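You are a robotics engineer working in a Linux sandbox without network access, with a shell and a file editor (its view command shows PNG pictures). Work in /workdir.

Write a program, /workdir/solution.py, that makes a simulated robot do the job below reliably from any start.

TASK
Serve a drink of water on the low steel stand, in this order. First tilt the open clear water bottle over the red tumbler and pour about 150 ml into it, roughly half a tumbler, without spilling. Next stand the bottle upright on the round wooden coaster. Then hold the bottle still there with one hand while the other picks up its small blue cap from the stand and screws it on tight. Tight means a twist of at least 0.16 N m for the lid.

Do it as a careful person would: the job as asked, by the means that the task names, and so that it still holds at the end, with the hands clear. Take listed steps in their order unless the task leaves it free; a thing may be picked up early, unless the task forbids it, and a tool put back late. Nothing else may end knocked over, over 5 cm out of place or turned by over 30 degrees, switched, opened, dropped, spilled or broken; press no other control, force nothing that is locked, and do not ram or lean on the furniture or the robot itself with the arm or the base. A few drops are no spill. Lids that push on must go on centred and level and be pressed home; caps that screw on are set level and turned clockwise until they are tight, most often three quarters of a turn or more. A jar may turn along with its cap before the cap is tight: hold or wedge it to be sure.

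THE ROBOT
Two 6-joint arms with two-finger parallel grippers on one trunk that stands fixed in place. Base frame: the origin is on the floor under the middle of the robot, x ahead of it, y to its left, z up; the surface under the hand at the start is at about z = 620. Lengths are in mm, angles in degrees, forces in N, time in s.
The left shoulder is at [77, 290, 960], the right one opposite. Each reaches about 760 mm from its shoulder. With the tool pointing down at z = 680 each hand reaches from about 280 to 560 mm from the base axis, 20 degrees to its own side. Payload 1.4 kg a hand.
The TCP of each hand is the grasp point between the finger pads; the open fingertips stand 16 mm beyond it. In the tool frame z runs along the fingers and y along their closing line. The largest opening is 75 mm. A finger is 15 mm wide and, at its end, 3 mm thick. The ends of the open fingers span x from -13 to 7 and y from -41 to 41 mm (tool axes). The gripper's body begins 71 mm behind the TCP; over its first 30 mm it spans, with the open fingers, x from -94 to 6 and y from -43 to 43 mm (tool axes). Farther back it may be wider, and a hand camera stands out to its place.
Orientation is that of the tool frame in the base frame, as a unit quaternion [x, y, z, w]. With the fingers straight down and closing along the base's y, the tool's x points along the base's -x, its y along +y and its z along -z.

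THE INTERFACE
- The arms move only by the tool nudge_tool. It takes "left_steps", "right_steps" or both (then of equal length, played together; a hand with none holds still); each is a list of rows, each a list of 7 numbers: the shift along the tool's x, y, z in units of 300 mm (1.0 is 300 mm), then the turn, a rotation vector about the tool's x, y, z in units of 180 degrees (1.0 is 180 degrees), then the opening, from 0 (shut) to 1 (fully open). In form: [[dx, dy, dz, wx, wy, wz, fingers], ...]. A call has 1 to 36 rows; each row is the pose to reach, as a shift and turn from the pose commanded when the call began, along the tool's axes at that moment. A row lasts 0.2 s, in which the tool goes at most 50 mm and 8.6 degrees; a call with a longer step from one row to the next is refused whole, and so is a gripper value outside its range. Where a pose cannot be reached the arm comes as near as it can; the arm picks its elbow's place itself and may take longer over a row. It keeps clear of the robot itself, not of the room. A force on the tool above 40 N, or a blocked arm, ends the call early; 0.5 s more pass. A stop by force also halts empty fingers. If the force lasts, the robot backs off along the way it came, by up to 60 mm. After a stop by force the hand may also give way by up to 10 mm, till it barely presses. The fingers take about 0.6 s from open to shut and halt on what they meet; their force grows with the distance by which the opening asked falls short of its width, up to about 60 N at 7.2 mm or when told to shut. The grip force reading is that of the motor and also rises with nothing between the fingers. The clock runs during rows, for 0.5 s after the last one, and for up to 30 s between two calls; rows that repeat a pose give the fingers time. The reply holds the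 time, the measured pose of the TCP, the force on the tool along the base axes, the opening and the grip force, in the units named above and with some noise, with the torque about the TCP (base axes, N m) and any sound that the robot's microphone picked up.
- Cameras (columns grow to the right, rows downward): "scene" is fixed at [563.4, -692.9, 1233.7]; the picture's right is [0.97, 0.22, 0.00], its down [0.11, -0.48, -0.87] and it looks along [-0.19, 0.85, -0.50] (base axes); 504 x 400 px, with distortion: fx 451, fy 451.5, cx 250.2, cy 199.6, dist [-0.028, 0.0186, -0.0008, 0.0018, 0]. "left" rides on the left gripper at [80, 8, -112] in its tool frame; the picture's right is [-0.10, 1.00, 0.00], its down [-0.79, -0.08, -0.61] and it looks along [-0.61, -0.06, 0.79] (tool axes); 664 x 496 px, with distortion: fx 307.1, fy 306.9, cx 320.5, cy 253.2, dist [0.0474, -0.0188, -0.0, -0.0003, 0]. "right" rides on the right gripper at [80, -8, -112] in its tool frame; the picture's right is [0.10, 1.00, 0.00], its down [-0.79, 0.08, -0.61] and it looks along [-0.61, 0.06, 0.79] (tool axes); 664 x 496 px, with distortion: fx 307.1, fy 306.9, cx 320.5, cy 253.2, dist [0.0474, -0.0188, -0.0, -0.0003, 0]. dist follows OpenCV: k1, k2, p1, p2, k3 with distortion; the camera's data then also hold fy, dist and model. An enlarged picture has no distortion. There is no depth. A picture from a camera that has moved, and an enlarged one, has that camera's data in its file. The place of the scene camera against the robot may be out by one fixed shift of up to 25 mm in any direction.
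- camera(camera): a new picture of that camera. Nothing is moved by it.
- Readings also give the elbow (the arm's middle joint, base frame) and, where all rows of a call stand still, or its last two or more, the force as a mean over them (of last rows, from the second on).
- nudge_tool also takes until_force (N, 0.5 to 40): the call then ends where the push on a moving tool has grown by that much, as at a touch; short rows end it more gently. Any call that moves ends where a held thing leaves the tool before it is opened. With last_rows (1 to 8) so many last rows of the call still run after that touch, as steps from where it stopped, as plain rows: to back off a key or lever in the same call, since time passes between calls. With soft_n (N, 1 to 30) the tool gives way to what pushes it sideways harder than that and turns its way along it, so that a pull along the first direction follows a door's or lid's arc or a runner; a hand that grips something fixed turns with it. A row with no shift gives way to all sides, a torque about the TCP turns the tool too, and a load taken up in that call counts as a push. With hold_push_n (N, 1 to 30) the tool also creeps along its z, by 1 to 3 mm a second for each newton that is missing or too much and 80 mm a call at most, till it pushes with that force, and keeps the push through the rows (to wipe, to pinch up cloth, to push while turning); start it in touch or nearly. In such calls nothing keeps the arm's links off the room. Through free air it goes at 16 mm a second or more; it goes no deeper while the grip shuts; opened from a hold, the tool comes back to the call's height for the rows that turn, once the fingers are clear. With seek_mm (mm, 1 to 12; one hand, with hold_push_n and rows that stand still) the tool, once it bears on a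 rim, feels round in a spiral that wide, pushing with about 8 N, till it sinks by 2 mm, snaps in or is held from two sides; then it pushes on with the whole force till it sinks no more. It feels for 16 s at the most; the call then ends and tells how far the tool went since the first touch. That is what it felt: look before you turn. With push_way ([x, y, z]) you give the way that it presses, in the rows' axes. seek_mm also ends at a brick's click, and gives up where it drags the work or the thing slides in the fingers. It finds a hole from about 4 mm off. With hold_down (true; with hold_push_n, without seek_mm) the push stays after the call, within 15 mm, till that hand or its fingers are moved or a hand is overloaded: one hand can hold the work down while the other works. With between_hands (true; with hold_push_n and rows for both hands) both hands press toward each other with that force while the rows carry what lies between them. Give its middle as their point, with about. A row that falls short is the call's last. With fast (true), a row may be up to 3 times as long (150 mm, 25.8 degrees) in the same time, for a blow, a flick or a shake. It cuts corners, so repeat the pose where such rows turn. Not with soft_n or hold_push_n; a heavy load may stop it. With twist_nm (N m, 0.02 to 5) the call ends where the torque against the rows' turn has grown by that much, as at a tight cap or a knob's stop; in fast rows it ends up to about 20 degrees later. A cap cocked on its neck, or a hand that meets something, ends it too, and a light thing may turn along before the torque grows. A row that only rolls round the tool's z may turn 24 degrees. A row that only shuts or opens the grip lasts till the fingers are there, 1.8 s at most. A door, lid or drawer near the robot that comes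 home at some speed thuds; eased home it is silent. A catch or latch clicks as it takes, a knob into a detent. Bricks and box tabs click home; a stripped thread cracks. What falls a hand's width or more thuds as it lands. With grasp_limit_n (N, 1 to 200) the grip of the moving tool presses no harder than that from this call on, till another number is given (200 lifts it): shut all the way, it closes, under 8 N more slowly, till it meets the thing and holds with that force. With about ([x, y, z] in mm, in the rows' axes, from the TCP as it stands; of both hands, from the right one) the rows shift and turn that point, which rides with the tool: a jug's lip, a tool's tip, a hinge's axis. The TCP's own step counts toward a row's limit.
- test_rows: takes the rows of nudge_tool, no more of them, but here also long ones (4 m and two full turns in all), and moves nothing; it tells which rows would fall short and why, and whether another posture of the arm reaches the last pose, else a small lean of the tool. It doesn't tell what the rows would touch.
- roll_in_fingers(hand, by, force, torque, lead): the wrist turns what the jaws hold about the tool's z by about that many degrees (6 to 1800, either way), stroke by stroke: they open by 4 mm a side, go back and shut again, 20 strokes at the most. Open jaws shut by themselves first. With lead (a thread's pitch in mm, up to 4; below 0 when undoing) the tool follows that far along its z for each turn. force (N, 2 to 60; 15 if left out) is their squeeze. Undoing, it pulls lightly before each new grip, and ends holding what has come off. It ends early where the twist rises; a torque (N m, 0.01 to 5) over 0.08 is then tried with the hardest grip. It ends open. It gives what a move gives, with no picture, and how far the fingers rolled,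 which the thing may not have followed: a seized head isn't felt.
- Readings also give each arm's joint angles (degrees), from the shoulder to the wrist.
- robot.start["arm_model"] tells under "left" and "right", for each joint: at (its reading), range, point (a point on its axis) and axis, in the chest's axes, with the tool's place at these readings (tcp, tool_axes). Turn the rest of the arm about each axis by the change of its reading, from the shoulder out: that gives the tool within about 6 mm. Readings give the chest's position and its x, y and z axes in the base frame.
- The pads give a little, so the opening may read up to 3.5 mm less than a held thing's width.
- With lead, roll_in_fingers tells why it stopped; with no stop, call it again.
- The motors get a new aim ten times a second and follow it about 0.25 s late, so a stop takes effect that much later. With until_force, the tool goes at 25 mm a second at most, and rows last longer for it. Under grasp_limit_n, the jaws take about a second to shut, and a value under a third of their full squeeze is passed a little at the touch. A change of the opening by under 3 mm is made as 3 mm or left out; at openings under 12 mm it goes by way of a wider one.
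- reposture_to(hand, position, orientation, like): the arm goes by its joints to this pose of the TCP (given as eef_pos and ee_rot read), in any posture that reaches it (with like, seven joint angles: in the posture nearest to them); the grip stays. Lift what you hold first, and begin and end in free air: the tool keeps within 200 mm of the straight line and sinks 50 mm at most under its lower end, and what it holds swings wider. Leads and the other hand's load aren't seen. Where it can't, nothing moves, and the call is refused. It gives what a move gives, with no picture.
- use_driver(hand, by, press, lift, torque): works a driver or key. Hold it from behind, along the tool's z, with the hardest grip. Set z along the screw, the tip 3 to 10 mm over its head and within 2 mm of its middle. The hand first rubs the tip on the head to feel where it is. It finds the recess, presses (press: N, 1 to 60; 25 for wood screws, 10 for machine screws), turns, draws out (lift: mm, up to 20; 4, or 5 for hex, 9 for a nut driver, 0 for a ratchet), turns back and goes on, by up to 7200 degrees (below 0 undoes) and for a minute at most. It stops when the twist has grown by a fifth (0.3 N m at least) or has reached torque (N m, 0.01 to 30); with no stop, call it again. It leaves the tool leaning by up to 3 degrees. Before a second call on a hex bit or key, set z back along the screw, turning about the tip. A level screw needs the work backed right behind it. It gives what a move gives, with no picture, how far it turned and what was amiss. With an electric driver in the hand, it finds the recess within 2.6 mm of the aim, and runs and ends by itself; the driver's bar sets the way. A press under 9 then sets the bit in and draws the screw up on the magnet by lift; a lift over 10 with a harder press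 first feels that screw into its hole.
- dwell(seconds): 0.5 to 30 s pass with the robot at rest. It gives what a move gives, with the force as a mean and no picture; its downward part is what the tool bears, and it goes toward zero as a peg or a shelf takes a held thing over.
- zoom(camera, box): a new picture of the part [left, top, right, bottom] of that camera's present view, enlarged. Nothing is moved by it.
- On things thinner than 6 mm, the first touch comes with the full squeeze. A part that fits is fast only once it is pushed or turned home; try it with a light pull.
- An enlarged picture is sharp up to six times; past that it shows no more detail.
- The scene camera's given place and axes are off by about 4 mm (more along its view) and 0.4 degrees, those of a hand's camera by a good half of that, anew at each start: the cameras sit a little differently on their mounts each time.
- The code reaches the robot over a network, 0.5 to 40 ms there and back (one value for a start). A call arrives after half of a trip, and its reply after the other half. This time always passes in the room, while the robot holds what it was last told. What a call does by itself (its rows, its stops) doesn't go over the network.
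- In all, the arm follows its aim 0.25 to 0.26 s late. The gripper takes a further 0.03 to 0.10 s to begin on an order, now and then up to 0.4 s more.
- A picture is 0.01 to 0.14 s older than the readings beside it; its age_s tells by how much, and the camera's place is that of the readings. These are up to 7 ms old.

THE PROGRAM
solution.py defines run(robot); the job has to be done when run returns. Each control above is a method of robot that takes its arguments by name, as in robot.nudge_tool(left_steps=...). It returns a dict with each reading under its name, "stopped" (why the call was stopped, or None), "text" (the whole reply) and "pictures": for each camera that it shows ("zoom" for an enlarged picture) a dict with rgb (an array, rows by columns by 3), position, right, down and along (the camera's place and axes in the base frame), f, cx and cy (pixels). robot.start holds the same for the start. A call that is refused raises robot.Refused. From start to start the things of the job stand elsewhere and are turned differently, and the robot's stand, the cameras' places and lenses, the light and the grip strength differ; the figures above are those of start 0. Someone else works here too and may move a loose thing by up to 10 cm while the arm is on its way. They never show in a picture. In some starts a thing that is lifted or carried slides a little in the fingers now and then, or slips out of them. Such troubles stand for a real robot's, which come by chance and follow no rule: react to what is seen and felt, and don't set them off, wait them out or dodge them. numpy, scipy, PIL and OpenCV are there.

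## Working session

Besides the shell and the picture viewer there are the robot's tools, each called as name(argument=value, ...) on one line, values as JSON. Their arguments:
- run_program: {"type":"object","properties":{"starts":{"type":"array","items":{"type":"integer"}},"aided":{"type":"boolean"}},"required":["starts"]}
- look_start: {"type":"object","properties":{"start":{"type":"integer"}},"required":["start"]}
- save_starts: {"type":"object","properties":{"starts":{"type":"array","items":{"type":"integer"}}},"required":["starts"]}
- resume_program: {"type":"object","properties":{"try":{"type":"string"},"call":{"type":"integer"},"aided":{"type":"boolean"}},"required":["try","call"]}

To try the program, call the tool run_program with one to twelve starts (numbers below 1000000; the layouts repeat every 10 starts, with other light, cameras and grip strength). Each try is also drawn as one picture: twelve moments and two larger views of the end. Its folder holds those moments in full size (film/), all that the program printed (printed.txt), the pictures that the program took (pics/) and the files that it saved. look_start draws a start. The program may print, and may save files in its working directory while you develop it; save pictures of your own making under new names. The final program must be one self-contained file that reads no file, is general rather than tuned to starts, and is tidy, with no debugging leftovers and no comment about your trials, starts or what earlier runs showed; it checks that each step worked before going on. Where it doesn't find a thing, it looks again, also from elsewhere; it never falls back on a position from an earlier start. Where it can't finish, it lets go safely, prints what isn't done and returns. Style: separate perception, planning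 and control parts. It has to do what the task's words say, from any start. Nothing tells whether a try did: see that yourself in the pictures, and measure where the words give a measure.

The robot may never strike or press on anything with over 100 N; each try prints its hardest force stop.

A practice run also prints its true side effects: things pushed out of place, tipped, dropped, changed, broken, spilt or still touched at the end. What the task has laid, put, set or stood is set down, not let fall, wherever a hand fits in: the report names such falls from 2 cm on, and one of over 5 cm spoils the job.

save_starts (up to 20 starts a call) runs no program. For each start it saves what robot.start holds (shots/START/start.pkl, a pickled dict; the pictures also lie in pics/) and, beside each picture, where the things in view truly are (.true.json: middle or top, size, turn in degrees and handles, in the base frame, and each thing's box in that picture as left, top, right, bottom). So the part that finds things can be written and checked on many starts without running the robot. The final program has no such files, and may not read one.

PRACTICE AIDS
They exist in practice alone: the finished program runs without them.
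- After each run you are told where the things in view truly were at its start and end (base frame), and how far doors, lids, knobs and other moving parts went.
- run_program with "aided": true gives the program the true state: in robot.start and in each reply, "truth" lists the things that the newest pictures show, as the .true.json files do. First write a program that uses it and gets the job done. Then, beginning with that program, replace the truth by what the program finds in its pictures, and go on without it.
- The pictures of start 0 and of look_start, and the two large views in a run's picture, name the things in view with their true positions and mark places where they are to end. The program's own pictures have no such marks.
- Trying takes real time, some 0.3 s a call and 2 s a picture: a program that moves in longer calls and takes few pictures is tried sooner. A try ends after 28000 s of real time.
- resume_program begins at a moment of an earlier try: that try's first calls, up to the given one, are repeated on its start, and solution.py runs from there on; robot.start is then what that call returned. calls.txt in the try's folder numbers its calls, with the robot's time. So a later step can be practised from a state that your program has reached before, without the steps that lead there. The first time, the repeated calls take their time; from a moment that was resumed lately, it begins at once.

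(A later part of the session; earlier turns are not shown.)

```bash
cd /workdir; cat src/a_base.py src/b_perception.py
```

```text
"""Serve a drink of water: pour into the tumbler, stand the bottle on the coaster, screw its cap on.

The left hand handles the bottle. The right hand watches it with its camera and then fits the cap.
The parts: geometry, perception (Scene, Eyes, Gauge), planning (Planner), control (Hand, Motion), and the job.
Lengths are in mm, angles in degrees, forces in N, torques in N m; poses are 4 x 4 matrices.
"""
from collections import namedtuple
from contextlib import contextmanager, suppress
from copy import copy
from functools import partial, reduce
from itertools import product

import cv2
import numpy as np
from scipy.linalg import block_diag
from scipy.ndimage import gaussian_filter
from scipy.spatial import cKDTree
from scipy.spatial.transform import Rotation

TABLE = 620.0       # the stand's top
COASTER_TOP = TABLE + 4.5
BOTTLE_HEIGHT = 213.0
SHOULDER = 135.0    # the height at which the bottle begins to narrow
MOUTH = 210.3       # the height on the bottle at which the cap rests before it slips over the neck
TUMBLER_HEIGHT = 114.5
SERVING_ML = 150.0
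SIDES = ("left", "right")
THINGS = ("coaster", "tumbler", "bottle", "cap")


class Trouble(Exception):
    """A step did not go as it should."""


# ======================================================================================
# Geometry (the functions broadcast over leading axes)
# ======================================================================================

def spin(axis, angle):
    """A turn about coordinate axis 0, 1 or 2."""
    angle = np.radians(angle)
    pose = np.tile(np.eye(4), np.shape(angle) + (1, 1))
    i, j = (axis + 1) % 3, (axis + 2) % 3
    pose[..., i, i] = pose[..., j, j] = np.cos(angle)
    pose[..., j, i] = np.sin(angle)
    pose[..., i, j] = -np.sin(angle)
    return pose


def shift(x=0.0, y=0.0, z=0.0):
    x, y, z = np.broadcast_arrays(x, y, z)
    pose = np.tile(np.eye(4), x.shape + (1, 1))
    pose[..., 0, 3], pose[..., 1, 3], pose[..., 2, 3] = x, y, z
    return pose


def frame(position, turn=(0.0, 0.0, 0.0)):
    """A pose from a position and a rotation vector."""
    pose = shift(*np.moveaxis(np.asarray(position, float), -1, 0))
    pose[..., :3, :3] = Rotation.from_rotvec(turn, degrees=True).as_matrix()
    return pose


def aimed(pitch):
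    """The tool pointing along x and down by pitch, its fingers closing level, its camera below."""
    return spin(1, 90 + np.asarray(pitch))


def origin(pose):
    return pose[..., :3, 3]


def invert(pose):
    return np.linalg.inv(pose)


def transform(pose, points):
    return np.asarray(points) @ np.swapaxes(pose[..., :3, :3], -1, -2) + pose[..., None, :3, 3]


def turn_between(start, end):
    """The rotation vector from one pose to another, in the first one's axes."""
    return Rotation.from_matrix(start[:3, :3].T @ end[:3, :3]).as_rotvec(degrees=True)


def steps_between(start, end, millimetres, degrees):
    """How many steps of this size lead from one pose to another."""
    return max(length(origin(end) - origin(start)) / millimetres, length(turn_between(start, end)) / degrees)


def close(one, other, millimetres, degrees):
    return steps_between(one, other, millimetres, degrees) < 1


def blend(start, end, fractions):
    """Poses on the straight way from one pose to another."""
    fractions = np.asarray(fractions)[:, None]
    poses = np.tile(np.eye(4), (len(fractions), 1, 1))
    turns = Rotation.from_rotvec(fractions * turn_between(start, end), degrees=True)
    poses[:, :3, :3] = start[:3, :3] @ turns.as_matrix()
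    poses[:, :3, 3] = origin(start) + fractions * (origin(end) - origin(start))
    return poses


def eased(count):
    """Fractions of a way that starts and ends gently."""
    u = np.arange(1, count + 1) / count
    return u * u * (3 - 2 * u)


def length(vector):
    return np.linalg.norm(vector, axis=-1)


def unit(vector):
    return vector / (length(vector)[..., None] + 1e-12)


def bearing(vector):
    return np.degrees(np.arctan2(vector[..., 1], vector[..., 0]))


def lean(pose):
    """How far the pose's z axis is off the vertical."""
    return np.degrees(np.arccos(np.clip(pose[2, 2], -1, 1)))


def circle(radius, height, angles):
    a = np.radians(angles)
    return np.stack(np.broadcast_arrays(radius * np.cos(a), radius * np.sin(a), height), -1)


def grid(*axes):
    """Every combination of the given values, as one flat array for each axis."""
    return [values.ravel() for values in np.meshgrid(*axes, indexing="ij")]


class Arm:
    """Closed-form kinematics of one arm, for the six joints that move."""

    LIMITS = np.array([[-148, 173], [-88, 118], [24, 175], [-88, 88], [2, 178], [-118, 118]], float)
    SHOULDER_OUT, UPPER, FORE, FORE_UP, WRIST = 20.0, 264.0, 245.0, 60.0, 74.0
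    TOOL = np.array([44.0, 0.0, 166.3])

    def __init__(self, side):
        self.sign = 1 if side == "left" else -1
        self.base = np.array([60.0, 300.0 * self.sign, 960.0])

    def links(self, joints):
        """Poses of the elbow, the wrist's first joint, the wrist's centre and the tool."""
        q = np.moveaxis(np.asarray(joints, float), -1, 0)
        shoulder = shift(*self.base) @ spin(2, -self.sign * q[0]) @ shift(x=self.SHOULDER_OUT)
        elbow = shoulder @ spin(1, q[1]) @ shift(z=self.UPPER) @ spin(1, q[2] - 90)
        wrist = elbow @ shift(x=self.FORE, z=self.FORE_UP) @ spin(1, q[3])
        centre = wrist @ shift(x=self.WRIST) @ spin(2, self.sign * (q[4] - 90))
        tool = centre @ spin(0, -self.sign * q[5]) @ spin(1, 90) @ shift(*self.TOOL)
        return elbow, wrist, centre, tool

    def forward(self, joints):
        return self.links(joints)[-1]

    def inverse(self, pose):
        """Joint angles for a tool pose; out of reach, the elbow comes out beyond its limit."""
        reach = origin(pose) - pose[..., :3, :3] @ self.TOOL - self.base
        swing = bearing(reach)
        m = spin(2, -swing) @ pose @ spin(1, -90)
        yaw = np.arcsin(np.clip(m[..., 1, 0], -1, 1))
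        pitch = np.arctan2(-m[..., 2, 0], m[..., 0, 0])
        roll = np.arctan2(-m[..., 1, 2], m[..., 1, 1])
        out = length(reach[..., :2]) - self.SHOULDER_OUT - self.WRIST * np.cos(pitch)
        up = reach[..., 2] + self.WRIST * np.sin(pitch)
        span, fore = np.hypot(out, up), np.hypot(self.FORE, self.FORE_UP)
        bend = np.arccos(np.clip((self.UPPER ** 2 + span ** 2 - fore ** 2) / (2 * self.UPPER * span), -1, 1))
        upper = np.pi / 2 - np.arctan2(up, out) - bend
        forearm = np.arctan2(self.FORE_UP, self.FORE) - np.arctan2(
            up - self.UPPER * np.cos(upper), out - self.UPPER * np.sin(upper))
        return np.degrees(np.stack([
            -self.sign * np.radians(swing), upper, forearm - upper + np.pi / 2, pitch - forearm,
            self.sign * yaw + np.pi / 2, -self.sign * roll], -1))

    def within_limits(self, joints):
        """The nearest posture that the joints allow; the elbow's neighbours make up for a bend that it must keep."""
        low, high = self.LIMITS[:, 0] + 1, self.LIMITS[:, 1] - 1
        return np.clip(joints + np.maximum(low - joints, 0)[..., 2:3] * (0, -0.5, 1, -0.5, 0, 0), low, high)

    def margin(self, joints):
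        """Degrees left to the nearest joint limit."""
        return np.minimum(joints - self.LIMITS[:, 0], self.LIMITS[:, 1] - joints).min(-1)

    def spare_reach(self, joints):
        """Millimetres left until the arm is stretched out."""
        fore = np.hypot(self.FORE, self.FORE_UP)
        bend = np.radians(joints[..., 2]) - np.arctan2(self.FORE_UP, self.FORE)
        return self.UPPER + fore - np.hypot(self.UPPER + fore * np.cos(bend), fore * np.sin(bend))

    def jacobian(self, joints):
        """The tool's shift (3 rows) and turn (3 rows) in base axes for a degree of each joint."""
        poses = self.forward(joints + 0.01 * np.vstack([np.zeros(6), np.eye(6)]))
        skew = poses[1:, :3, :3] @ poses[0, :3, :3].T
        turns = np.degrees([skew[:, 2, 1], skew[:, 0, 2], skew[:, 1, 0]])
        return np.vstack([(origin(poses[1:]) - origin(poses[0])).T, turns]) / 0.01


# ======================================================================================
# Perception
# ======================================================================================

# Every thing is round, and is known by coloured parts made of circles (radius, height). A part's outline
# is its whole "hull", the hull's "wall" without the top, the near half of a "ring", its two "sides", the near
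# "lower" or "upper" edge of a band, or a "far" rim. Its colour shows at each of the insets (mm inside the
# outline) and not at the outset, and drops across the outline by at least contrast.
Part = namedtuple("Part", "kind colour circles insets outset contrast")
CAP = [(15.75, 0.3), (15.5, 11.2), (14.5, 12.8)]
RING = [(15.2, 196.2), (15.3, 199.9)]
SHAPES = {
    "tumbler": [Part("lower", "red", [(27.8, -0.5)], [3.0], 3.0, 0.1),
                Part("far", "red", [(35.4, TUMBLER_HEIGHT)], [3.0], 3.0, 0.1),
                Part("sides", "red", [(26.6, 12.0), (32.6, 105.0)], [4.0], 4.0, 0.06)],
    "coaster": [Part("hull", "wood", [(47.6, 0.0), (47.7, 4.5)], [7.0], 7.0, 0.06)],
    "cap": [Part("hull", "blue", CAP, [2.4], 2.5, 0.08)],
    "bottle": [Part("ring", "blue", RING, [1.2], 2.5, 0.05),
               Part("lower", "blue", [(32.3, 62.2)], [1.2], 2.5, 0.05),
               Part("upper", "blue", [(32.2, 111.1)], [1.2], 2.5, 0.05)],
}
# From close by, where only a thin gap parts the cap from the ring on the bottle's neck.
AT_NECK = {"cap": [Part("wall", "blue", CAP, [1.3], 0.8, 0.06)],
           "bottle": [Part("ring", "blue", RING, [1.3], 0.8, 0.05)]}
# The stronger and the weaker channel of a colour, and the contrasts at which it begins and is sure.
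COLOURS = {"blue": (2, 1, 0.035, 0.125), "red": (0, 1, 0.08, 0.23), "wood": (1, 2, 0.06, 0.14)}
# Enlarged pictures that show a thing well: the height on its axis and half the size of each.
CLOSE_UPS = {"tumbler": [(57, 75)], "coaster": [(2, 55)], "cap": [(6, 25)], "bottle": [(85, 45), (200, 25)]}

Offset = namedtuple("Offset", "nearer aside up")


class View:
    """A picture from a hand's camera."""

    BORDER = 220

    def __init__(self, picture, side, tool_reading):
        self.side = side
        self.image = cv2.GaussianBlur(picture["rgb"].astype(np.float32), (0, 0), 0.6)
        self.size = np.array(self.image.shape[1::-1])
        self.focal = np.array([picture["f"], picture.get("fy", picture["f"])], float)
        self.centre = np.array([picture["cx"], picture["cy"]]) - 0.5
        self.distortion = picture.get("dist", np.zeros(5))
        axes = Rotation.from_matrix(np.transpose([picture["right"], picture["down"], picture["along"]]))
        self.mount = invert(tool_reading) @ frame(picture["position"], axes.as_rotvec(degrees=True))
        self.contrast, self.likeness = {}, {}
        for colour, (strong, weak, _, _) in COLOURS.items():
            a, b = self.image[..., strong], self.image[..., weak]
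            self.contrast[colour] = (a - b) / (a + b + 16)
        for colour, (_, _, begins, sure) in COLOURS.items():
            self.rate(colour, begins, sure)

    def rate(self, colour, begins, sure):
        """Give each pixel a likeness to the colour, from 0 to 1 between these two contrasts."""
        level = self.contrast[colour] - (colour == "red") * np.maximum(self.contrast["wood"], 0)
        level = level - np.median(level[::8, ::8]).clip(-0.08, 0.08)
        self.likeness[colour] = np.pad(np.interp(level, (begins, sure), (0, 1)).astype(np.float32), self.BORDER)

    def project(self, pose, points):
        """Pixels of points of a thing that has this pose in the camera's frame."""
        x, y, z = np.moveaxis(transform(pose, points), -1, 0)
        x, y = x / np.maximum(z, 1), y / np.maximum(z, 1)
        r2 = np.minimum(x * x + y * y, 3)
        k1, k2, p1, p2, k3 = self.distortion
        gain = 1 + r2 * (k1 + r2 * (k2 + r2 * k3))
        return self.centre + self.focal * np.stack([x * gain + 2 * p1 * x * y + p2 * (r2 + 2 * x * x),
                                                    y * gain + 2 * p2 * x * y + p1 * (r2 + 2 * y * y)], -1)

    def scale(self, pose, height):
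        """Pixels to the mm at this height on a thing's axis."""
        return self.focal[0] / max(50, transform(pose, [(0, 0, height)])[0, 2])

    def shows(self, pose, part, spare=0):
        """Whether a part is in the picture, and not seen from too far below."""
        middle = np.array([(0, 0, np.mean(part.circles, 0)[1])])
        pixel, to_eye = self.project(pose, middle)[0], unit(origin(invert(pose)) - middle[0])
        inside = np.all((pixel > -spare) & (pixel < self.size + spare))
        return inside and transform(pose, middle)[0, 2] > 50 and to_eye[2] > -0.62

    @staticmethod
    def sample(layer, pixels):
        """A layer's values at a table of pixels; NaN outside the picture."""
        pixels = pixels.astype(np.float32)
        return cv2.remap(layer, pixels[..., 0], pixels[..., 1], cv2.INTER_LINEAR,
                         borderMode=cv2.BORDER_CONSTANT, borderValue=[np.nan] * 4)


def outline(view, pose, part, count):
    """Points on a part's outline: in the thing's frame, as pixels, and their outward normals."""
    eye = origin(invert(pose))
    radius, height = part.circles[0]
    near_half = np.degrees(np.arccos(min(1, radius / length(eye[:2]))))
    if part.kind in ("hull", "wall", "ring"):
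        corners = np.vstack([circle(r, z, bearing(eye) + np.arange(0, 360, 5)) for r, z in part.circles])
        flat = view.project(pose, corners)
        hull = cv2.convexHull(flat.astype(np.float32), returnPoints=False)[:, 0]
        hull = np.append(hull, hull[0])
        way = np.append(0, np.cumsum(length(np.diff(flat[hull], axis=0)) + 1e-9))
        at = (np.arange(count) + 0.5) / count * way[-1]
        points = np.stack([np.interp(at, way, corners[hull, k]) for k in range(3)], -1)
        onward = corners[hull[np.searchsorted(way, at)]]
        outside = 2 * points - corners.mean(0)
        if part.kind != "hull":
            kept = points[:, :2] @ unit(eye[:2]) > -7 if part.kind == "ring" else points[:, 2] < part.circles[1][1]
            points, onward, outside = points[kept], onward[kept], outside[kept]
    elif part.kind == "sides":
        radii, heights = np.linspace(*part.circles, count // 4).T
        points = np.vstack([circle(radii, heights, bearing(eye) + k * near_half) for k in (-1, 1)])
        onward, outside = points * (1.002, 1.002, 1) + (0, 0, 1), points * (1.1, 1.1, 1)
    else:
        middle, half = (180, 80) if part.kind == "far" else (0, 0.93 * near_half)
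        angles = bearing(eye) + middle + np.linspace(-half, half, count // 2)
        points, onward = circle(radius, height, angles), circle(radius, height, angles + 0.5)
        outside = points + (0, 0, -1 if part.kind == "lower" else 1)
    pixels = view.project(pose, points)
    normals = unit((view.project(pose, onward) - pixels)[:, ::-1] * (1, -1))
< truncated lines 321-447 >
... self.holder.pop(name, None)
        if holder:
            self.holder[name] = holder
        self.mean[slot] = self.cov[slot, :] = self.cov[:, slot] = 0
        self.loosen(name, spread)

    def save(self):
        return self.mean.copy(), self.cov.copy(), dict(self.anchor)

    def restore(self, saved):
        self.mean, self.cov, self.anchor = saved

    def attach(self, name, side):
        """From now on the thing rides in this hand, its x axis the way the hand came."""
        tool = self.tool(side)
        upright = shift(*self.foot(name)) @ spin(2, bearing(tool[:3, 2]))
        self.put(name, invert(tool) @ upright, self.IN_FINGERS, side)

    def stand(self, name, height, doubt):
        """From now on the thing stands at this height, within about doubt mm of where it is."""
        self.put(name, shift(*self.foot(name)[:2], height), (doubt, doubt, *self.STANDING[2:]))

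    @contextmanager
    def supposing(self, name, place):
        """For planning ahead: the thing stands at this place or, with none, is gone."""
        anchor, holder = self.anchor, self.holder
        self.anchor, self.holder = ({key: value for key, value in table.items() if key != name}
                                    for table in (anchor, holder))
        if place is not None:
            self.anchor[name] = shift(*place)
        try:
            yield
        finally:
            self.anchor, self.holder = anchor, holder

    def loosen(self, name, spread):
        self.cov[self.slot[name], self.slot[name]] += np.square(spread)

    def allow_for_motion(self):
        """The farther an arm has moved, the less is known of the play in its joints."""
        for side, hand in self.hands.items():
            kept, slot = 0.95 * np.exp(-length(hand.joints - self.last_joints[side]) / 30), self.slot[side][self.PLAY]
            self.last_joints[side] = hand.joints
            self.mean[slot] *= kept
            self.cov[slot, :] *= kept
            self.cov[:, slot] *= kept
            self.cov[slot, slot] += (1 - kept ** 2) * self.ARM[self.PLAY] ** 2

    def linearise(self, view, name, misfit):
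        """The value of a misfit, which is a function of a thing's pose in a view, and its derivatives."""
        nudged = copy(self)
        nudged.mean = self.mean + 0.01 * np.eye(len(self.mean) + 1, len(self.mean), -1)
        values = misfit(nudged.in_view(view, name))
        return values[0], (values[1:] - values[0]).T / 0.01

    def surprise(self, view, name, misfit):
        """By how many standard deviations a sighting is off what is expected."""
        value, slopes = self.linearise(view, name, misfit)
        return np.sqrt(value @ np.linalg.solve(slopes @ self.cov @ slopes.T + np.eye(len(value)), value))

    def fuse(self, view, name, misfit, prior=None, robust=False, alone=False):
        """Fit the estimate, or the thing's share alone, to a sighting, from a prior (mean and covariance)."""
        mean, cov = prior or (self.mean, self.cov)
        known, free = np.linalg.inv(cov), np.isin(range(len(mean)), self.slot[name]) | (not alone)
        for _ in range(3):
            value, slopes = self.linearise(view, name, misfit)
            weighted = (free * slopes).T * (0.3 / (1 + value ** 2) if robust else 1)
            self.cov = np.linalg.inv(known + weighted @ (free * slopes))
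            self.mean = self.mean - self.cov @ (weighted @ value + known @ (self.mean - mean))


class Eyes:
    """Takes pictures with the hands' cameras and keeps the scene up to date."""

    PLAUSIBLE = 0.2     # the score that confirms a thing where it is expected
    CONVINCING = {"tumbler": 0.6, "coaster": 0.75, "cap": 0.8, "bottle": 0.5}   # and anywhere else
    ON_BODY = 57.0      # the fingers' least opening round the bottle below its shoulder
    PLACES = shift(*grid(np.arange(330, 850, 55), np.arange(-350, 450, 55), [TABLE]))

    def __init__(self, robot, scene):
        self.robot, self.scene = robot, scene
        self.wide = {}

    def picture(self, side, box=None):
        """A new picture, of the whole view or enlarged from this box in it."""
        reply = self.robot.zoom(camera=side, box=box) if box else self.robot.camera(camera=side)
        view = View(reply["pictures"]["zoom" if box else side], side, self.scene.hands[side].pose)
        if not box:
            self.wide[side] = view
        return view

    def box_round(self, side, place, height, half):
        """The box round a point on the axis of a place, if it is in view and small enough to be worth enlarging."""
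        view = self.wide[side]
        pose = invert(self.scene.camera(view)) @ place
        pixel = view.project(pose, [(0, 0, height)])[0]
        extent = view.size / view.size[1] * max(half * view.scale(pose, height), view.size[1] / 12)
        if extent[1] > 0.4 * view.size[1] or np.any((pixel < 0) | (pixel > view.size)):
            return None
        pixel = np.clip(pixel, extent, view.size - extent)
        return [int(edge) for edge in (*(pixel - extent), *(pixel + extent))]

    def close_up(self, side, place, height, half):
        box = self.box_round(side, place, height, half)
        return box and self.picture(side, box)

    def look(self, side, closely=(), names=THINGS, anywhere=()):
        """Look once for these things, for some closely or all over the stand; gives the names of those seen."""
        scene = self.scene
        scene.allow_for_motion()
        view = self.picture(side)
        if scene.carried(side) == "bottle":
            self.follow_slide(view)
        if scene.carried(side) in names:
            scene.loosen(scene.carried(side), scene.IN_FINGERS)
        return {name for name in names if self.locate(view, name, name in closely, name in anywhere)}

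    def follow_slide(self, view):
        """Keep up with a long slide of the bottle in the fingers, by its label's lower edge or else its upper one."""
        scene, (_, lower, upper) = self.scene, SHAPES["bottle"]
        slides = shift(z=-np.arange(0, 61, 12))
        for edge in [lower, upper] if scene.hands[view.side].width > self.ON_BODY else [upper]:
            scores = [match(view, pose, [edge], 10)[0] for pose in scene.in_view(view, "bottle") @ slides]
            if max(scores) > 0.4:
                if np.argmax(scores) > 1:
                    scene.put("bottle", scene.local("bottle") @ slides[np.argmax(scores)], scene.IN_FINGERS, view.side)
                return

    def look_at_neck(self, seated=False):
        """Fit the cap and the ring on the bottle's neck in an enlarged picture from the right; None if it fails."""
        scene = self.scene
        view, before = self.close_up("right", scene.pose("cap"), -10, 42), scene.save()
        if view and self.fit_neck(view, seated):
            return self.cap_offset(origin(scene.camera(view)))
        scene.restore(before)
        return None

    def fit_neck(self, view, seated):
        """The cap is told from the ring, which is of the same blue, by its thickness.

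        A seated cap hides the ring's ends, so the ring is then taken to be as far away as the cap.
        """
        def fit(name, likeness):
            view.likeness["blue"] = likeness
            score, marks = match(view, scene.in_view(view, name), AT_NECK[name], 17)
            if score > 0.6:
                scene.fuse(view, name, self.mark_misfit(view, name, marks, 0.3), alone=True)
                self.refine([view], name, AT_NECK, (2, 2, 1.2, 0.7), alone=True)
            return score > 0.6

        scene = self.scene
        view.rate("blue", *np.percentile(view.contrast["blue"], 97) * np.array([0.3, 0.6]))
        blue, thick = view.likeness["blue"], int(6.5 * view.scale(scene.in_view(view, "cap"), 0)) | 1
        cap = cv2.morphologyEx(blue, cv2.MORPH_OPEN, cv2.getStructuringElement(cv2.MORPH_ELLIPSE, (thick, thick)))
        scene.put("cap", scene.local("cap"), (4, 3, 3, 1, 1), scene.holder.get("cap"))
        if not fit("cap", cap):
            return False
        foot = np.append(scene.foot("cap" if seated else "bottle")[:2], scene.foot("bottle")[2])
        facing = shift(*foot) @ spin(2, bearing(origin(scene.camera(view)) - foot))
        scene.put("bottle", facing, (0.1 if seated else 4, 4, 3, 0.1, 0.1))
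        return fit("bottle", blue - cap)

    def cap_offset(self, eye):
        """The cap's near edge against the mouth's. Aside and up are as they appear, and so free of depth errors."""
        cap, foot = self.scene.pose("cap"), self.scene.foot("bottle")
        edge = transform(cap, [circle(*CAP[0], bearing(transform(invert(cap), [eye])[0]))])[0]
        mouth = shift(*foot) @ spin(2, bearing(eye - foot)) @ shift(CAP[0][0], 0, MOUTH)
        eye, edge = transform(invert(mouth), [eye, edge])
        return Offset(edge[0], *(eye + (edge - eye) * eye[0] / (eye[0] - edge[0]))[1:])

    def locate(self, view, name, closely, anywhere):
        """Fit a thing where it is expected or, failing that, wherever it is found."""
        scene = self.scene
        for find, least in ((self.confirm, 0.15), (partial(self.search, anywhere=anywhere), 0.3)):
            before = scene.save()
            views = find(view, name)
            if views and closely:
                views += filter(None, [self.close_up(view.side, scene.pose(name), *aim) for aim in CLOSE_UPS[name]])
            if views and self.refine(views, name) >= least:
                if name not in scene.holder:
                    doubt = 0.3 + 0.005 * length(origin(scene.in_view(view, name)))
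                    scene.loosen(name, (doubt, doubt, 0, 0, 0))
                return True
            scene.restore(before)
        return False

    def mark_misfit(self, view, name, marks, within=2.5):
        points, pixels = map(np.array, zip(*marks))
        noise = 1 + within * view.scale(self.scene.in_view(view, name), points[0, 2])
        return lambda poses: (view.project(poses, points) - pixels).reshape(len(poses), -1) / noise

    def confirm(self, view, name):
        """Find a thing near where it is thought to be; gives the pictures that show it."""
        scene = self.scene
        if name not in scene.anchor:
            return []
        pose = scene.in_view(view, name)
        parts = [part for part in SHAPES[name] if view.shows(pose, part)]
        score, marks = match(view, pose, parts, 40) if parts else (0, [])
        if score < self.PLAUSIBLE or score < 0.6 and self.seen_nearby(view, name)[0] > score + 0.2:
            return []
        misfit = self.mark_misfit(view, name, marks)
        if scene.surprise(view, name, misfit) > 4:
            if scene.carried(view.side) != name or score < 0.35:
                return []
            scene.loosen(name, 4 * scene.IN_FINGERS)
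        scene.fuse(view, name, misfit)
        return [view]

    def search(self, view, name, anywhere):
        """Find a standing thing round its old place, or anywhere on the stand."""
        scene = self.scene
        score, place, marks = self.best_place(view, name, self.PLACES) if anywhere else self.seen_nearby(view, name)
        if name == "bottle" and anywhere and score > self.PLAUSIBLE:
            view = self.close_up(view.side, place, 120, 140) or view
            score, place, marks = self.best_place(view, name, self.PLACES)
        if score < self.CONVINCING[name]:
            return []
        scene.put(name, place)
        scene.fuse(view, name, self.mark_misfit(view, name, marks))
        return [view]

    def seen_nearby(self, view, name):
        """The best match within a push of a standing thing's old place, if it is more than convincing."""
        if name in self.scene.standing():
            foot = self.scene.foot(name)
            places = shift(*foot) @ shift(*grid(*2 * [np.arange(-110, 111, 44)]))
            score, place, marks = self.best_place(view, name, places, lambda at: length(origin(at) - foot) < 125)
            if score > self.CONVINCING[name] + 0.1:
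                return score, place, marks
        return 0.0, None, None

    def best_place(self, view, name, places, allowed=lambda place: True):
        to_camera = invert(self.scene.camera(view))
        places = [place for place in places if view.shows(to_camera @ place, SHAPES[name][-1], 30)]
        rough = sorted((self.slide(view, name, place) for place in places), key=lambda found: -found[0])
        better = [self.slide(view, name, place) for score, place, _ in rough[:8] if score > self.PLAUSIBLE]
        better = [found for found in better if allowed(found[1]) and not self.behind_bottle(view, name, found[1])]
        return max(better, key=lambda found: found[0], default=(0.0, None, None))

    def slide(self, view, name, place):
        """Match a thing round a place on the stand; gives the score, the better place and the marks."""
        to_camera = invert(self.scene.camera(view))
        score, marks = match(view, to_camera @ place, SHAPES[name], 35)
        if marks:
            points, pixels = map(np.array, zip(*marks))
            here, ahead, aside = view.project(to_camera @ shift([0, 1, 0], [0, 0, 1]) @ place, points).reshape(3, -1)
            step = np.linalg.lstsq(np.transpose([ahead - here, aside - here]), pixels.ravel() - here, rcond=None)[0]
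            place = shift(*np.clip(step, -80, 80)) @ place
        return score, place, marks

    def behind_bottle(self, view, name, place):
        """Whether what looks like the cap at this place may be the blue of the bottle."""
        if name != "cap" or "bottle" not in self.scene.anchor:
            return False
        eye = origin(self.scene.camera(view))
        axis = transform(self.scene.pose("bottle"), circle(0, np.linspace(50, 205, 12), 0))
        return length(np.cross(axis - eye, unit(origin(place) - eye))).min() < 38

    def refine(self, views, name, shapes=SHAPES, reaches=(12, 6, 2.5, 1.2), alone=False):
        """Fit a thing's outline to the edges in these pictures; gives the share of it that fitted."""
        scene = self.scene
        prior = scene.mean.copy(), scene.cov

        def misfit(poses):
            return np.hstack([((view.project(poses, points) - pixels) * normals).sum(-1)
                              for view, points, pixels, normals in edges])

        for reach in reaches:
            pose, edges, shares = scene.in_view(views[0], name), [], []
            for view, part in product(views, shapes[name]):
                if view.shows(pose, part, 20):
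                    pixel_reach = max(1.5, reach * max(0.7, view.scale(pose, part.circles[0][1])))
                    points, pixels, normals, share = find_edges(view, pose, part, pixel_reach)
                    shares.append(share)
                    if len(points) >= 5:
                        edges.append((view, points, pixels, normals / max(0.5, 0.25 * pixel_reach)))
            if not edges:
                return 0.0
            scene.fuse(views[0], name, misfit, prior, robust=True, alone=alone)
        return np.mean(shares)
```

```bash
cd /workdir; cat src/d_planning.py
```

```text
# ======================================================================================
# Planning
# ======================================================================================

CARRY_HEIGHT = TABLE + 60       # of the bottle's foot, over the stand's raised rim
STEEPEST = 87.0                 # the tilt at which even a full bottle does not quite fill the tumbler
STROKES = np.array([50.0, 30])  # one turn of the wrist on the cap; the short one is for want of room
AZIMUTHS = np.arange(-150.0, 151.0, 7.5)

# Where the left hand sets the bottle down, the way it faces there, and its grip while the cap goes on.
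Stance = namedtuple("Stance", "place azimuth grip")


def bottle_grip(pitch, height):
    """The tool round the bottle, in the bottle's frame (x is the way the hand comes)."""
    return shift(x=-3, z=height) @ aimed(pitch)


def bottle_approach(grip):
    """The poses by which the open hand comes round the bottle, beginning above its height."""
    behind, heights, pitches = np.transpose([(100, 260, 60), (90, 200, 47), (75, 160, 37), (58, 128, 27)])
    return np.concatenate([shift(x=-behind, z=heights) @ aimed(pitches), grip @ shift(z=[-25, 0])])


def cap_grip(pitch):
    """The tool round the cap with its fingertips on the stand, in the cap's frame."""
    return shift(x=-4, z=16) @ aimed(pitch)


def pouring(direction, twist, drop, tumbler, tilt):
    """The bottle tilted toward direction. Its lip comes to drop mm over the tumbler before any water can."""
    t = np.radians(tilt)
    lip = np.maximum(TABLE + TUMBLER_HEIGHT + drop, CARRY_HEIGHT - 2 + BOTTLE_HEIGHT * np.cos(t) + 20 * np.sin(t))
    short = np.interp(tilt, (0, 44), (95, 3))
    return (shift(tumbler[0], tumbler[1], lip) @ spin(2, direction) @ shift(x=-short) @ spin(1, tilt)
            @ shift(x=-12, z=-BOTTLE_HEIGHT) @ spin(2, twist))


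class Planner:
    """Chooses poses and routes by their slack: the room left to things, the stand and the arms' limits."""

    AMPLE = 30.0                        # more room than this is no better
    RIM = TABLE + 43                    # the top of the stand's raised rim
    WORK_AREA = (445, 245, TABLE)       # the top reaches at least this near and this far left
    LINKS = 6                           # spheres along the forearm
    # Spheres (x, y, z, radius) in the tool frame; a finger's y counts from its pad.
    FINGER = np.array([(-3, 3, 8, 8), (-8, 3, -15, 9), (-22, 2, -42, 12), (-55, 0, -58, 11)], float)
    GRIPPER = np.array([(x, y, z, 11) for x in (-85, -58, -30, -3) for y in (-34, 0, 34) for z in (-80, -96)]
                       + [(-44, 0, -120, 36), (-44, 0, -150, 36), (10, 0, -130, 10), (45, 0, -122, 10),
                          (82, 0, -116, 19), (-90, -39, -75, 8), (-90, 39, -75, 8)], float)
    # Upright cylinders (radius, height) that cover each thing.
    BULK = {"coaster": [(48, 5)], "tumbler": [(36, TUMBLER_HEIGHT)], "cap": [(16, 13)],
            "bottle": [(32, 145), (25, 175), (17, BOTTLE_HEIGHT)]}
    SKIN = {"cap": circle(14, 2, np.arange(0, 360, 90)),
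            "bottle": np.vstack([circle(r, z, np.arange(0, 360, 36)) for r, z in
                                 [(31, 2), (31, 45), (31, 90), (31, 135), (22, 165), (16, 195), (12, 211)]])}

    def __init__(self, scene):
        self.scene = scene
        self.places = [self.WORK_AREA]
        self.blocked = {side: [] for side in SIDES}      # postures that an arm has failed to reach

    def remember_places(self):
        """Wherever a thing has stood, the stand's top is free."""
        self.places += [self.scene.foot(name) for name in self.scene.standing()]

    def spheres(self, side, poses, width=None):
        """An arm at these true tool poses: sphere centres (fingers first), radii, and the room in its joints."""
        hand, carried = self.scene.hands[side], self.scene.carried(side)
        joints = self.scene.joints_for(side, poses)
        finger = self.FINGER + (0, (width or hand.width) / 2, 0, 0)
        parts = [finger, finger * (1, -1, 1, 1), self.GRIPPER]
        if carried:
            skin = transform(self.scene.local(carried), self.SKIN[carried])
            parts.append(np.column_stack([skin, np.full(len(skin), 2)]))
        parts = np.vstack(parts)
        elbow, wrist, centre, _ = map(origin, hand.arm.links(joints))
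        links = np.stack([elbow + k * (wrist - elbow) for k in np.linspace(0, 1, self.LINKS - 1)] + [centre], -2)
        centres = np.concatenate([transform(poses, parts[:, :3]), links], -2)
        room = [2.5 * (hand.arm.margin(joints) - 2), 1.5 * (hand.arm.spare_reach(joints) - 2)]
        room += [length(link[..., :2]) - 260 for link in (wrist, centre)]
        room += [length(joints - posture) for posture in self.blocked[side]]
        return centres, np.append(parts[:, 3], [40] * self.LINKS), np.min(room, 0)

    def occupied(self, side, poses=None):
        """The spheres of an arm where it is, or at all these poses, as rows of centre and radius."""
        centres, radii, _ = self.spheres(side, self.scene.tool(side)[None] if poses is None else poses)
        return np.column_stack([centres.reshape(-1, 3), np.tile(radii, len(centres))])

    @staticmethod
    def gap(points, spheres):
        """The distance from each point to the nearest of these spheres."""
        sizes = np.ceil(spheres[:, 3] / 14)
        gaps = [cKDTree(group[:, :3]).query(points, distance_upper_bound=170)[0] - group[:, 3].max()
                for group in (spheres[sizes == size] for size in np.unique(sizes))]
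        return np.min(gaps, 0)

    def gap_to_thing(self, points, name):
        offset = points - self.scene.foot(name)
        out = length(offset[..., :2])
        return np.min([np.maximum(out - r, offset[..., 2] - h) for r, h in self.BULK[name]], 0)

    def gaps_to_furniture(self, points):
        """To the top, to a raised rim that may lie anywhere beyond the things, and to a rack on the left."""
        x, y, z = np.moveaxis(points, -1, 0)
        front, left = np.min(self.places, 0)[0] - 55, np.max(self.places, 0)[1] + 45
        return z - TABLE, np.maximum(z - self.RIM, np.minimum(x - front, left - y)), np.maximum(375 - x, left + 55 - y)

    def slack(self, side, poses, touching=(), other=None, apart=5.0, width=None):
        """The room at each pose, in about mm, on each of several counts (last axis).

        The fingers may touch the things named. The other arm counts as the spheres given, or where it is.
        """
        centres, radii, in_joints = self.spheres(side, poses, width)
        fingers = 1000 * (np.arange(len(radii)) < 2 * len(self.FINGER))
        top, rim, rack = (gap - radii for gap in self.gaps_to_furniture(centres))
        if other is None:
            other = self.occupied(SIDES[1 - SIDES.index(side)])
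        free = np.full_like(top, np.inf)
        counts = [2 * top + fingers * ("cap" in touching), 2 * rim, rack,
                  self.gap(centres, other) - radii - apart if len(other) else free]
        counts += [self.gap_to_thing(centres, name) - radii + fingers * (name in touching)
                   if name in self.scene.standing() else free for name in THINGS]
        off_trunk = (np.maximum(centres[..., 0] - 130, np.abs(centres[..., 1]) - 420) - radii)[..., :-self.LINKS]
        return np.stack([count.min(-1) for count in counts + [off_trunk]] + [in_joints], -1)

    def tightness(self, slack):
        """How far the room falls short of ample, on all counts together."""
        return length(np.maximum(self.AMPLE - slack, 0)) + 100 * (slack.min(-1) < 0)

    def choose(self, slack, dislike, what):
        """The index of the best option."""
        cost = self.tightness(slack) + dislike
        best = np.unravel_index(np.argmin(cost), cost.shape)
        if slack[best].min() < 0:
            raise Trouble(f"there is no room to {what}")
        return best

    def route(self, side, goal):
        """Tool poses to pass in straight moves, ending at the goal."""
        start = self.scene.tool(side)
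        at_ends = self.slack(side, np.array([start, goal]))

        def judge(vias):
            stops = [start, *vias, goal]
            legs = [length(origin(b) - origin(a)) + 2 * length(turn_between(a, b)) for a, b in zip(stops, stops[1:])]
            poses = np.vstack([blend(a, b, np.linspace(0, 1, 2 + int(leg / 20)))
                               for a, b, leg in zip(stops, stops[1:], legs)])
            slack = self.slack(side, poses)
            for end, slack_there in zip((start, goal), at_ends):
                near = length(origin(poses) - origin(end)) < 50
                slack[near] += np.maximum(10 - slack_there, 0)
            slack = slack.min(0)
            return self.tightness(slack), sum(legs), slack.min(), vias

        options = [judge([])]
        if options[0][0] > self.tightness(np.maximum(at_ends.min(0), 10)) + 2:
            offsets = [(0, 0, 0), (0, 0, 70), (0, 0, 150), (0, 0, 250), (-70, 0, 50), (-60, 0, 160),
                       (-30, 90 * self.scene.hands[side].arm.sign, 90), (70, 0, 80)]
            options += [judge([shift(*a) @ start, shift(*b) @ goal]) for a, b in product(offsets, repeat=2)]
            options += [judge([shift(*offset) @ blend(start, goal, [0.5])[0]])
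                        for offset in product((-140, -70, 0, 70, 140), (-120, -60, 0, 60, 120), (0, 80, 180))]
        if max(option[2] for option in options) < 0:
            draw = np.random.default_rng(0)
            options += [judge(shift(*draw.normal(0, 60, (3, 2))) @ blend(start, goal, np.sort(draw.random(2))))
                        for _ in range(600)]
        _, _, least, vias = min(options, key=lambda option: 30 * option[0] + option[1])
        if least < 0:
            raise Trouble(f"the {side} hand has no free way")
        return [*vias, goal]

    def way_out(self, side):
        """A pose that takes the open fingers back and up, clear of what is between them."""
        tool = self.scene.tool(side)
        heights, pitches = grid((30, 10, 55), (0, 10, 20, 30))
        poses = shift(*origin(tool)) @ spin(2, bearing(tool[:3, 2])) @ shift(x=-65, z=heights)
        poses = poses @ spin(1, pitches) @ spin(2, -bearing(tool[:3, 2])) @ shift(*-origin(tool)) @ tool
        return poses[np.argmin(self.tightness(self.slack(side, poses, THINGS)) + 0.1 * pitches)]

    def bottle_stages(self):
        """The left hand's poses on its way round the bottle, from its foot. A flatter grip pours farther away."""
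        grips, foot = [bottle_grip(20, 107), bottle_grip(12, 116), bottle_grip(5, 122)], self.scene.foot("bottle")
        stages = spin(2, AZIMUTHS[:, None, None]) @ np.array([bottle_approach(grip) for grip in grips])
        slack = self.slack("left", shift(*foot) @ stages, ["bottle"]).min(-2)
        with self.scene.supposing("bottle", None):
            in_pour = np.array([self.tightness(self.pours(grip)[-1]).min() for grip in grips])
        radial = bearing(foot - self.scene.hands["left"].arm.base)
        dislike = in_pour + (0, 15, 35) + 0.03 * np.abs(AZIMUTHS[:, None] - radial + 30)
        return stages[self.choose(slack, dislike, "grasp the bottle")]

    def pours(self, grip):
        """The ways to pour with this grip: the arguments of each, the tool poses that it sweeps, and their slack."""
        ways = grid(np.arange(-180.0, 180.0, 10), np.arange(-90.0, 91.0, 10), (42.0, 54.0))
        tilts = np.array([0.0, 22, 44, 55, 65, 73, STEEPEST])
        poses = pouring(*(values[:, None] for values in ways), self.scene.foot("tumbler"), tilts) @ grip
        return ways, poses, self.slack("left", poses, other=[]).min(-2)

    def pour(self):
        """The bottle's pose as a function of the tumbler's place and the tilt, and the tool poses that this sweeps."""
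        (directions, twists, drops), poses, slack = self.pours(invert(self.scene.local("bottle")))
        dislike = 0.03 * np.abs(directions + 70) + 0.1 * np.abs(np.abs(twists) - 55) + 0.7 * drops
        best = self.choose(slack, dislike, "pour")
        return partial(pouring, directions[best], twists[best], drops[best]), poses[best]

    def viewpoint(self, name, heights, elevations, left_poses):
        """A pose from which the right camera sees these heights over a thing, past the left arm."""
        foot = self.scene.foot(name)
        azimuths, distances, slopes = grid(np.arange(-30.0, 131.0, 10), (280, 330, 390, 460), elevations)
        eyes = shift(*foot) @ shift(z=heights[0]) @ spin(2, azimuths) @ spin(1, slopes) @ shift(x=-distances)
        poses = eyes @ aimed(25) @ shift(x=-80, z=112)
        left = self.occupied("left", left_poses)
        slack = self.slack("right", poses, other=np.vstack([left, self.occupied("left")]), apart=35)
        targets = foot + circle(0, np.array(heights, float), 0)
        to_eye = unit(origin(eyes)[:, None] - targets)
        sight = targets[:, None] + to_eye[:, :, None] * np.arange(50, 280, 15)[:, None]
        clear = np.minimum(self.gap(sight, self.occupied("left", left_poses[-2:])), self.gaps_to_furniture(sight)[1])
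        for other in set(self.scene.standing()) - {name}:
            clear = np.minimum(clear, self.gap_to_thing(sight, other))
        hidden = np.maximum(0, 20 - clear.min(-1)).sum(-1)
        end_on = np.maximum(0, np.abs(to_eye[:, 0] @ (left_poses[-1] @ self.scene.local("bottle"))[:3, 2]) - 0.6)
        dislike = hidden + 60 * end_on + 0.02 * distances + 0.3 * np.abs(slopes - elevations[0])
        return poses[self.choose(slack, dislike, f"watch the {name}")]

    def stance(self):
        """How the left hand stands the bottle on the coaster and holds it, leaving room for the right hand."""
        place = np.append(self.scene.foot("coaster")[:2], COASTER_TOP)
        grips = np.array([bottle_grip(12, 116), bottle_grip(16, 110), bottle_grip(20, 107)])
        bottle = shift(*place) @ spin(2, AZIMUTHS[:, None])
        carrying = bottle @ invert(self.scene.local("bottle"))
        holding = bottle[:, None] @ shift(x=[0, -65], z=[0, 30]) @ grips[:, None]
        slack = self.slack("left", shift(z=CARRY_HEIGHT - COASTER_TOP) @ carrying, other=[])
        with self.scene.supposing("bottle", None):
            slack = np.minimum(slack, self.slack("left", carrying, other=[]))
            slack = np.minimum(slack, self.slack("left", holding, other=[]).min(-2))
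        dislike = 0.05 * np.abs(AZIMUTHS[:, None] + 75) + (0, 2, 6)
        order = np.argsort(self.tightness(slack) + dislike, axis=None)
        for_cap = np.full(dislike.shape, 1000.0)
        for i, j in zip(*np.unravel_index(order[:30], dislike.shape)):
            stance = Stance(place, AZIMUTHS[i], grips[j])
            for_cap[i, j] = self.on_neck(stance, (37, 43, 52)).min() + 15 * (not self.cap_is_free(stance))
        i, j = self.choose(slack, dislike + for_cap, "set the bottle down")
        return Stance(place, AZIMUTHS[i], grips[j])

    def left_in(self, stance):
        with self.scene.supposing("bottle", None):
            return self.occupied("left", shift(*stance.place) @ spin(2, [stance.azimuth]) @ stance.grip)

    def picks(self, pitches, left=None):
        """The right hand's poses down to the cap, from its foot, and their slack, for each azimuth and pitch."""
        stages = np.array([[shift(x=-50, z=110) @ aimed(pitch + 12), shift(z=32) @ cap_grip(pitch),
                            shift(z=12) @ cap_grip(pitch), cap_grip(pitch)] for pitch in pitches])
        stages = spin(2, AZIMUTHS[:, None, None]) @ stages
        return stages, self.slack("right", shift(*self.scene.foot("cap")) @ stages, ["cap"], left, width=55).min(-2)

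    def cap_is_free(self, stance):
        """Whether the right hand gets to the cap while the left one holds the bottle like this."""
        if "cap" not in self.scene.standing():
            return True
        with self.scene.supposing("bottle", stance.place):
            return self.picks((38, 45, 55), self.left_in(stance))[1].min(-1).max() > 3

    def cap_stages(self, stance):
        """The right hand's poses on its way down to just above the cap, at a pitch that also suits the screwing."""
        pitches = np.array([50.0, 55, 45, 60, 41, 37])
        stages, slack = self.picks(pitches)
        radial = bearing(self.scene.foot("cap") - self.scene.hands["right"].arm.base)
        dislike = self.on_neck(stance, pitches) + 0.03 * np.abs(AZIMUTHS[:, None] - radial) + 0.5 * np.abs(pitches - 50)
        return stages[self.choose(slack, dislike, "pick up the cap")][:-1]

    def screwing(self, foot, grip, left=None):
        """The slack of a stroke with this grip on the cap, for each azimuth that it begins at and each length."""
        angles = AZIMUTHS[:, None, None] - STROKES[:, None] * (0, 0, 0.5, 1)
        cap = shift(*foot) @ spin(2, angles) @ shift(z=BOTTLE_HEIGHT + np.array([25, -8, -8, -8]))
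        with self.scene.supposing("cap", None), self.scene.supposing("bottle", foot):
            return self.slack("right", cap @ grip, ["bottle"], left, width=40).min(-2)

    def on_neck(self, stance, pitches):
        """How tight the screwing will be with the cap held at each of these pitches."""
        slack = np.array([self.screwing(stance.place, cap_grip(pitch), self.left_in(stance)) for pitch in pitches])
        return (self.tightness(slack) + STROKES.max() - STROKES).min((1, 2))

    def stroke(self, grip):
        """The azimuths at which the right hand begins and ends each stroke on the cap."""
        facing = bearing(self.scene.tool("left")[:3, 2]) + 140 + STROKES / 2
        dislike = 0.05 * np.abs(AZIMUTHS[:, None] - facing) + STROKES.max() - STROKES
        i, j = self.choose(self.screwing(self.scene.foot("bottle"), grip), dislike, "screw the cap on")
        return AZIMUTHS[i], AZIMUTHS[i] - STROKES[j]
```

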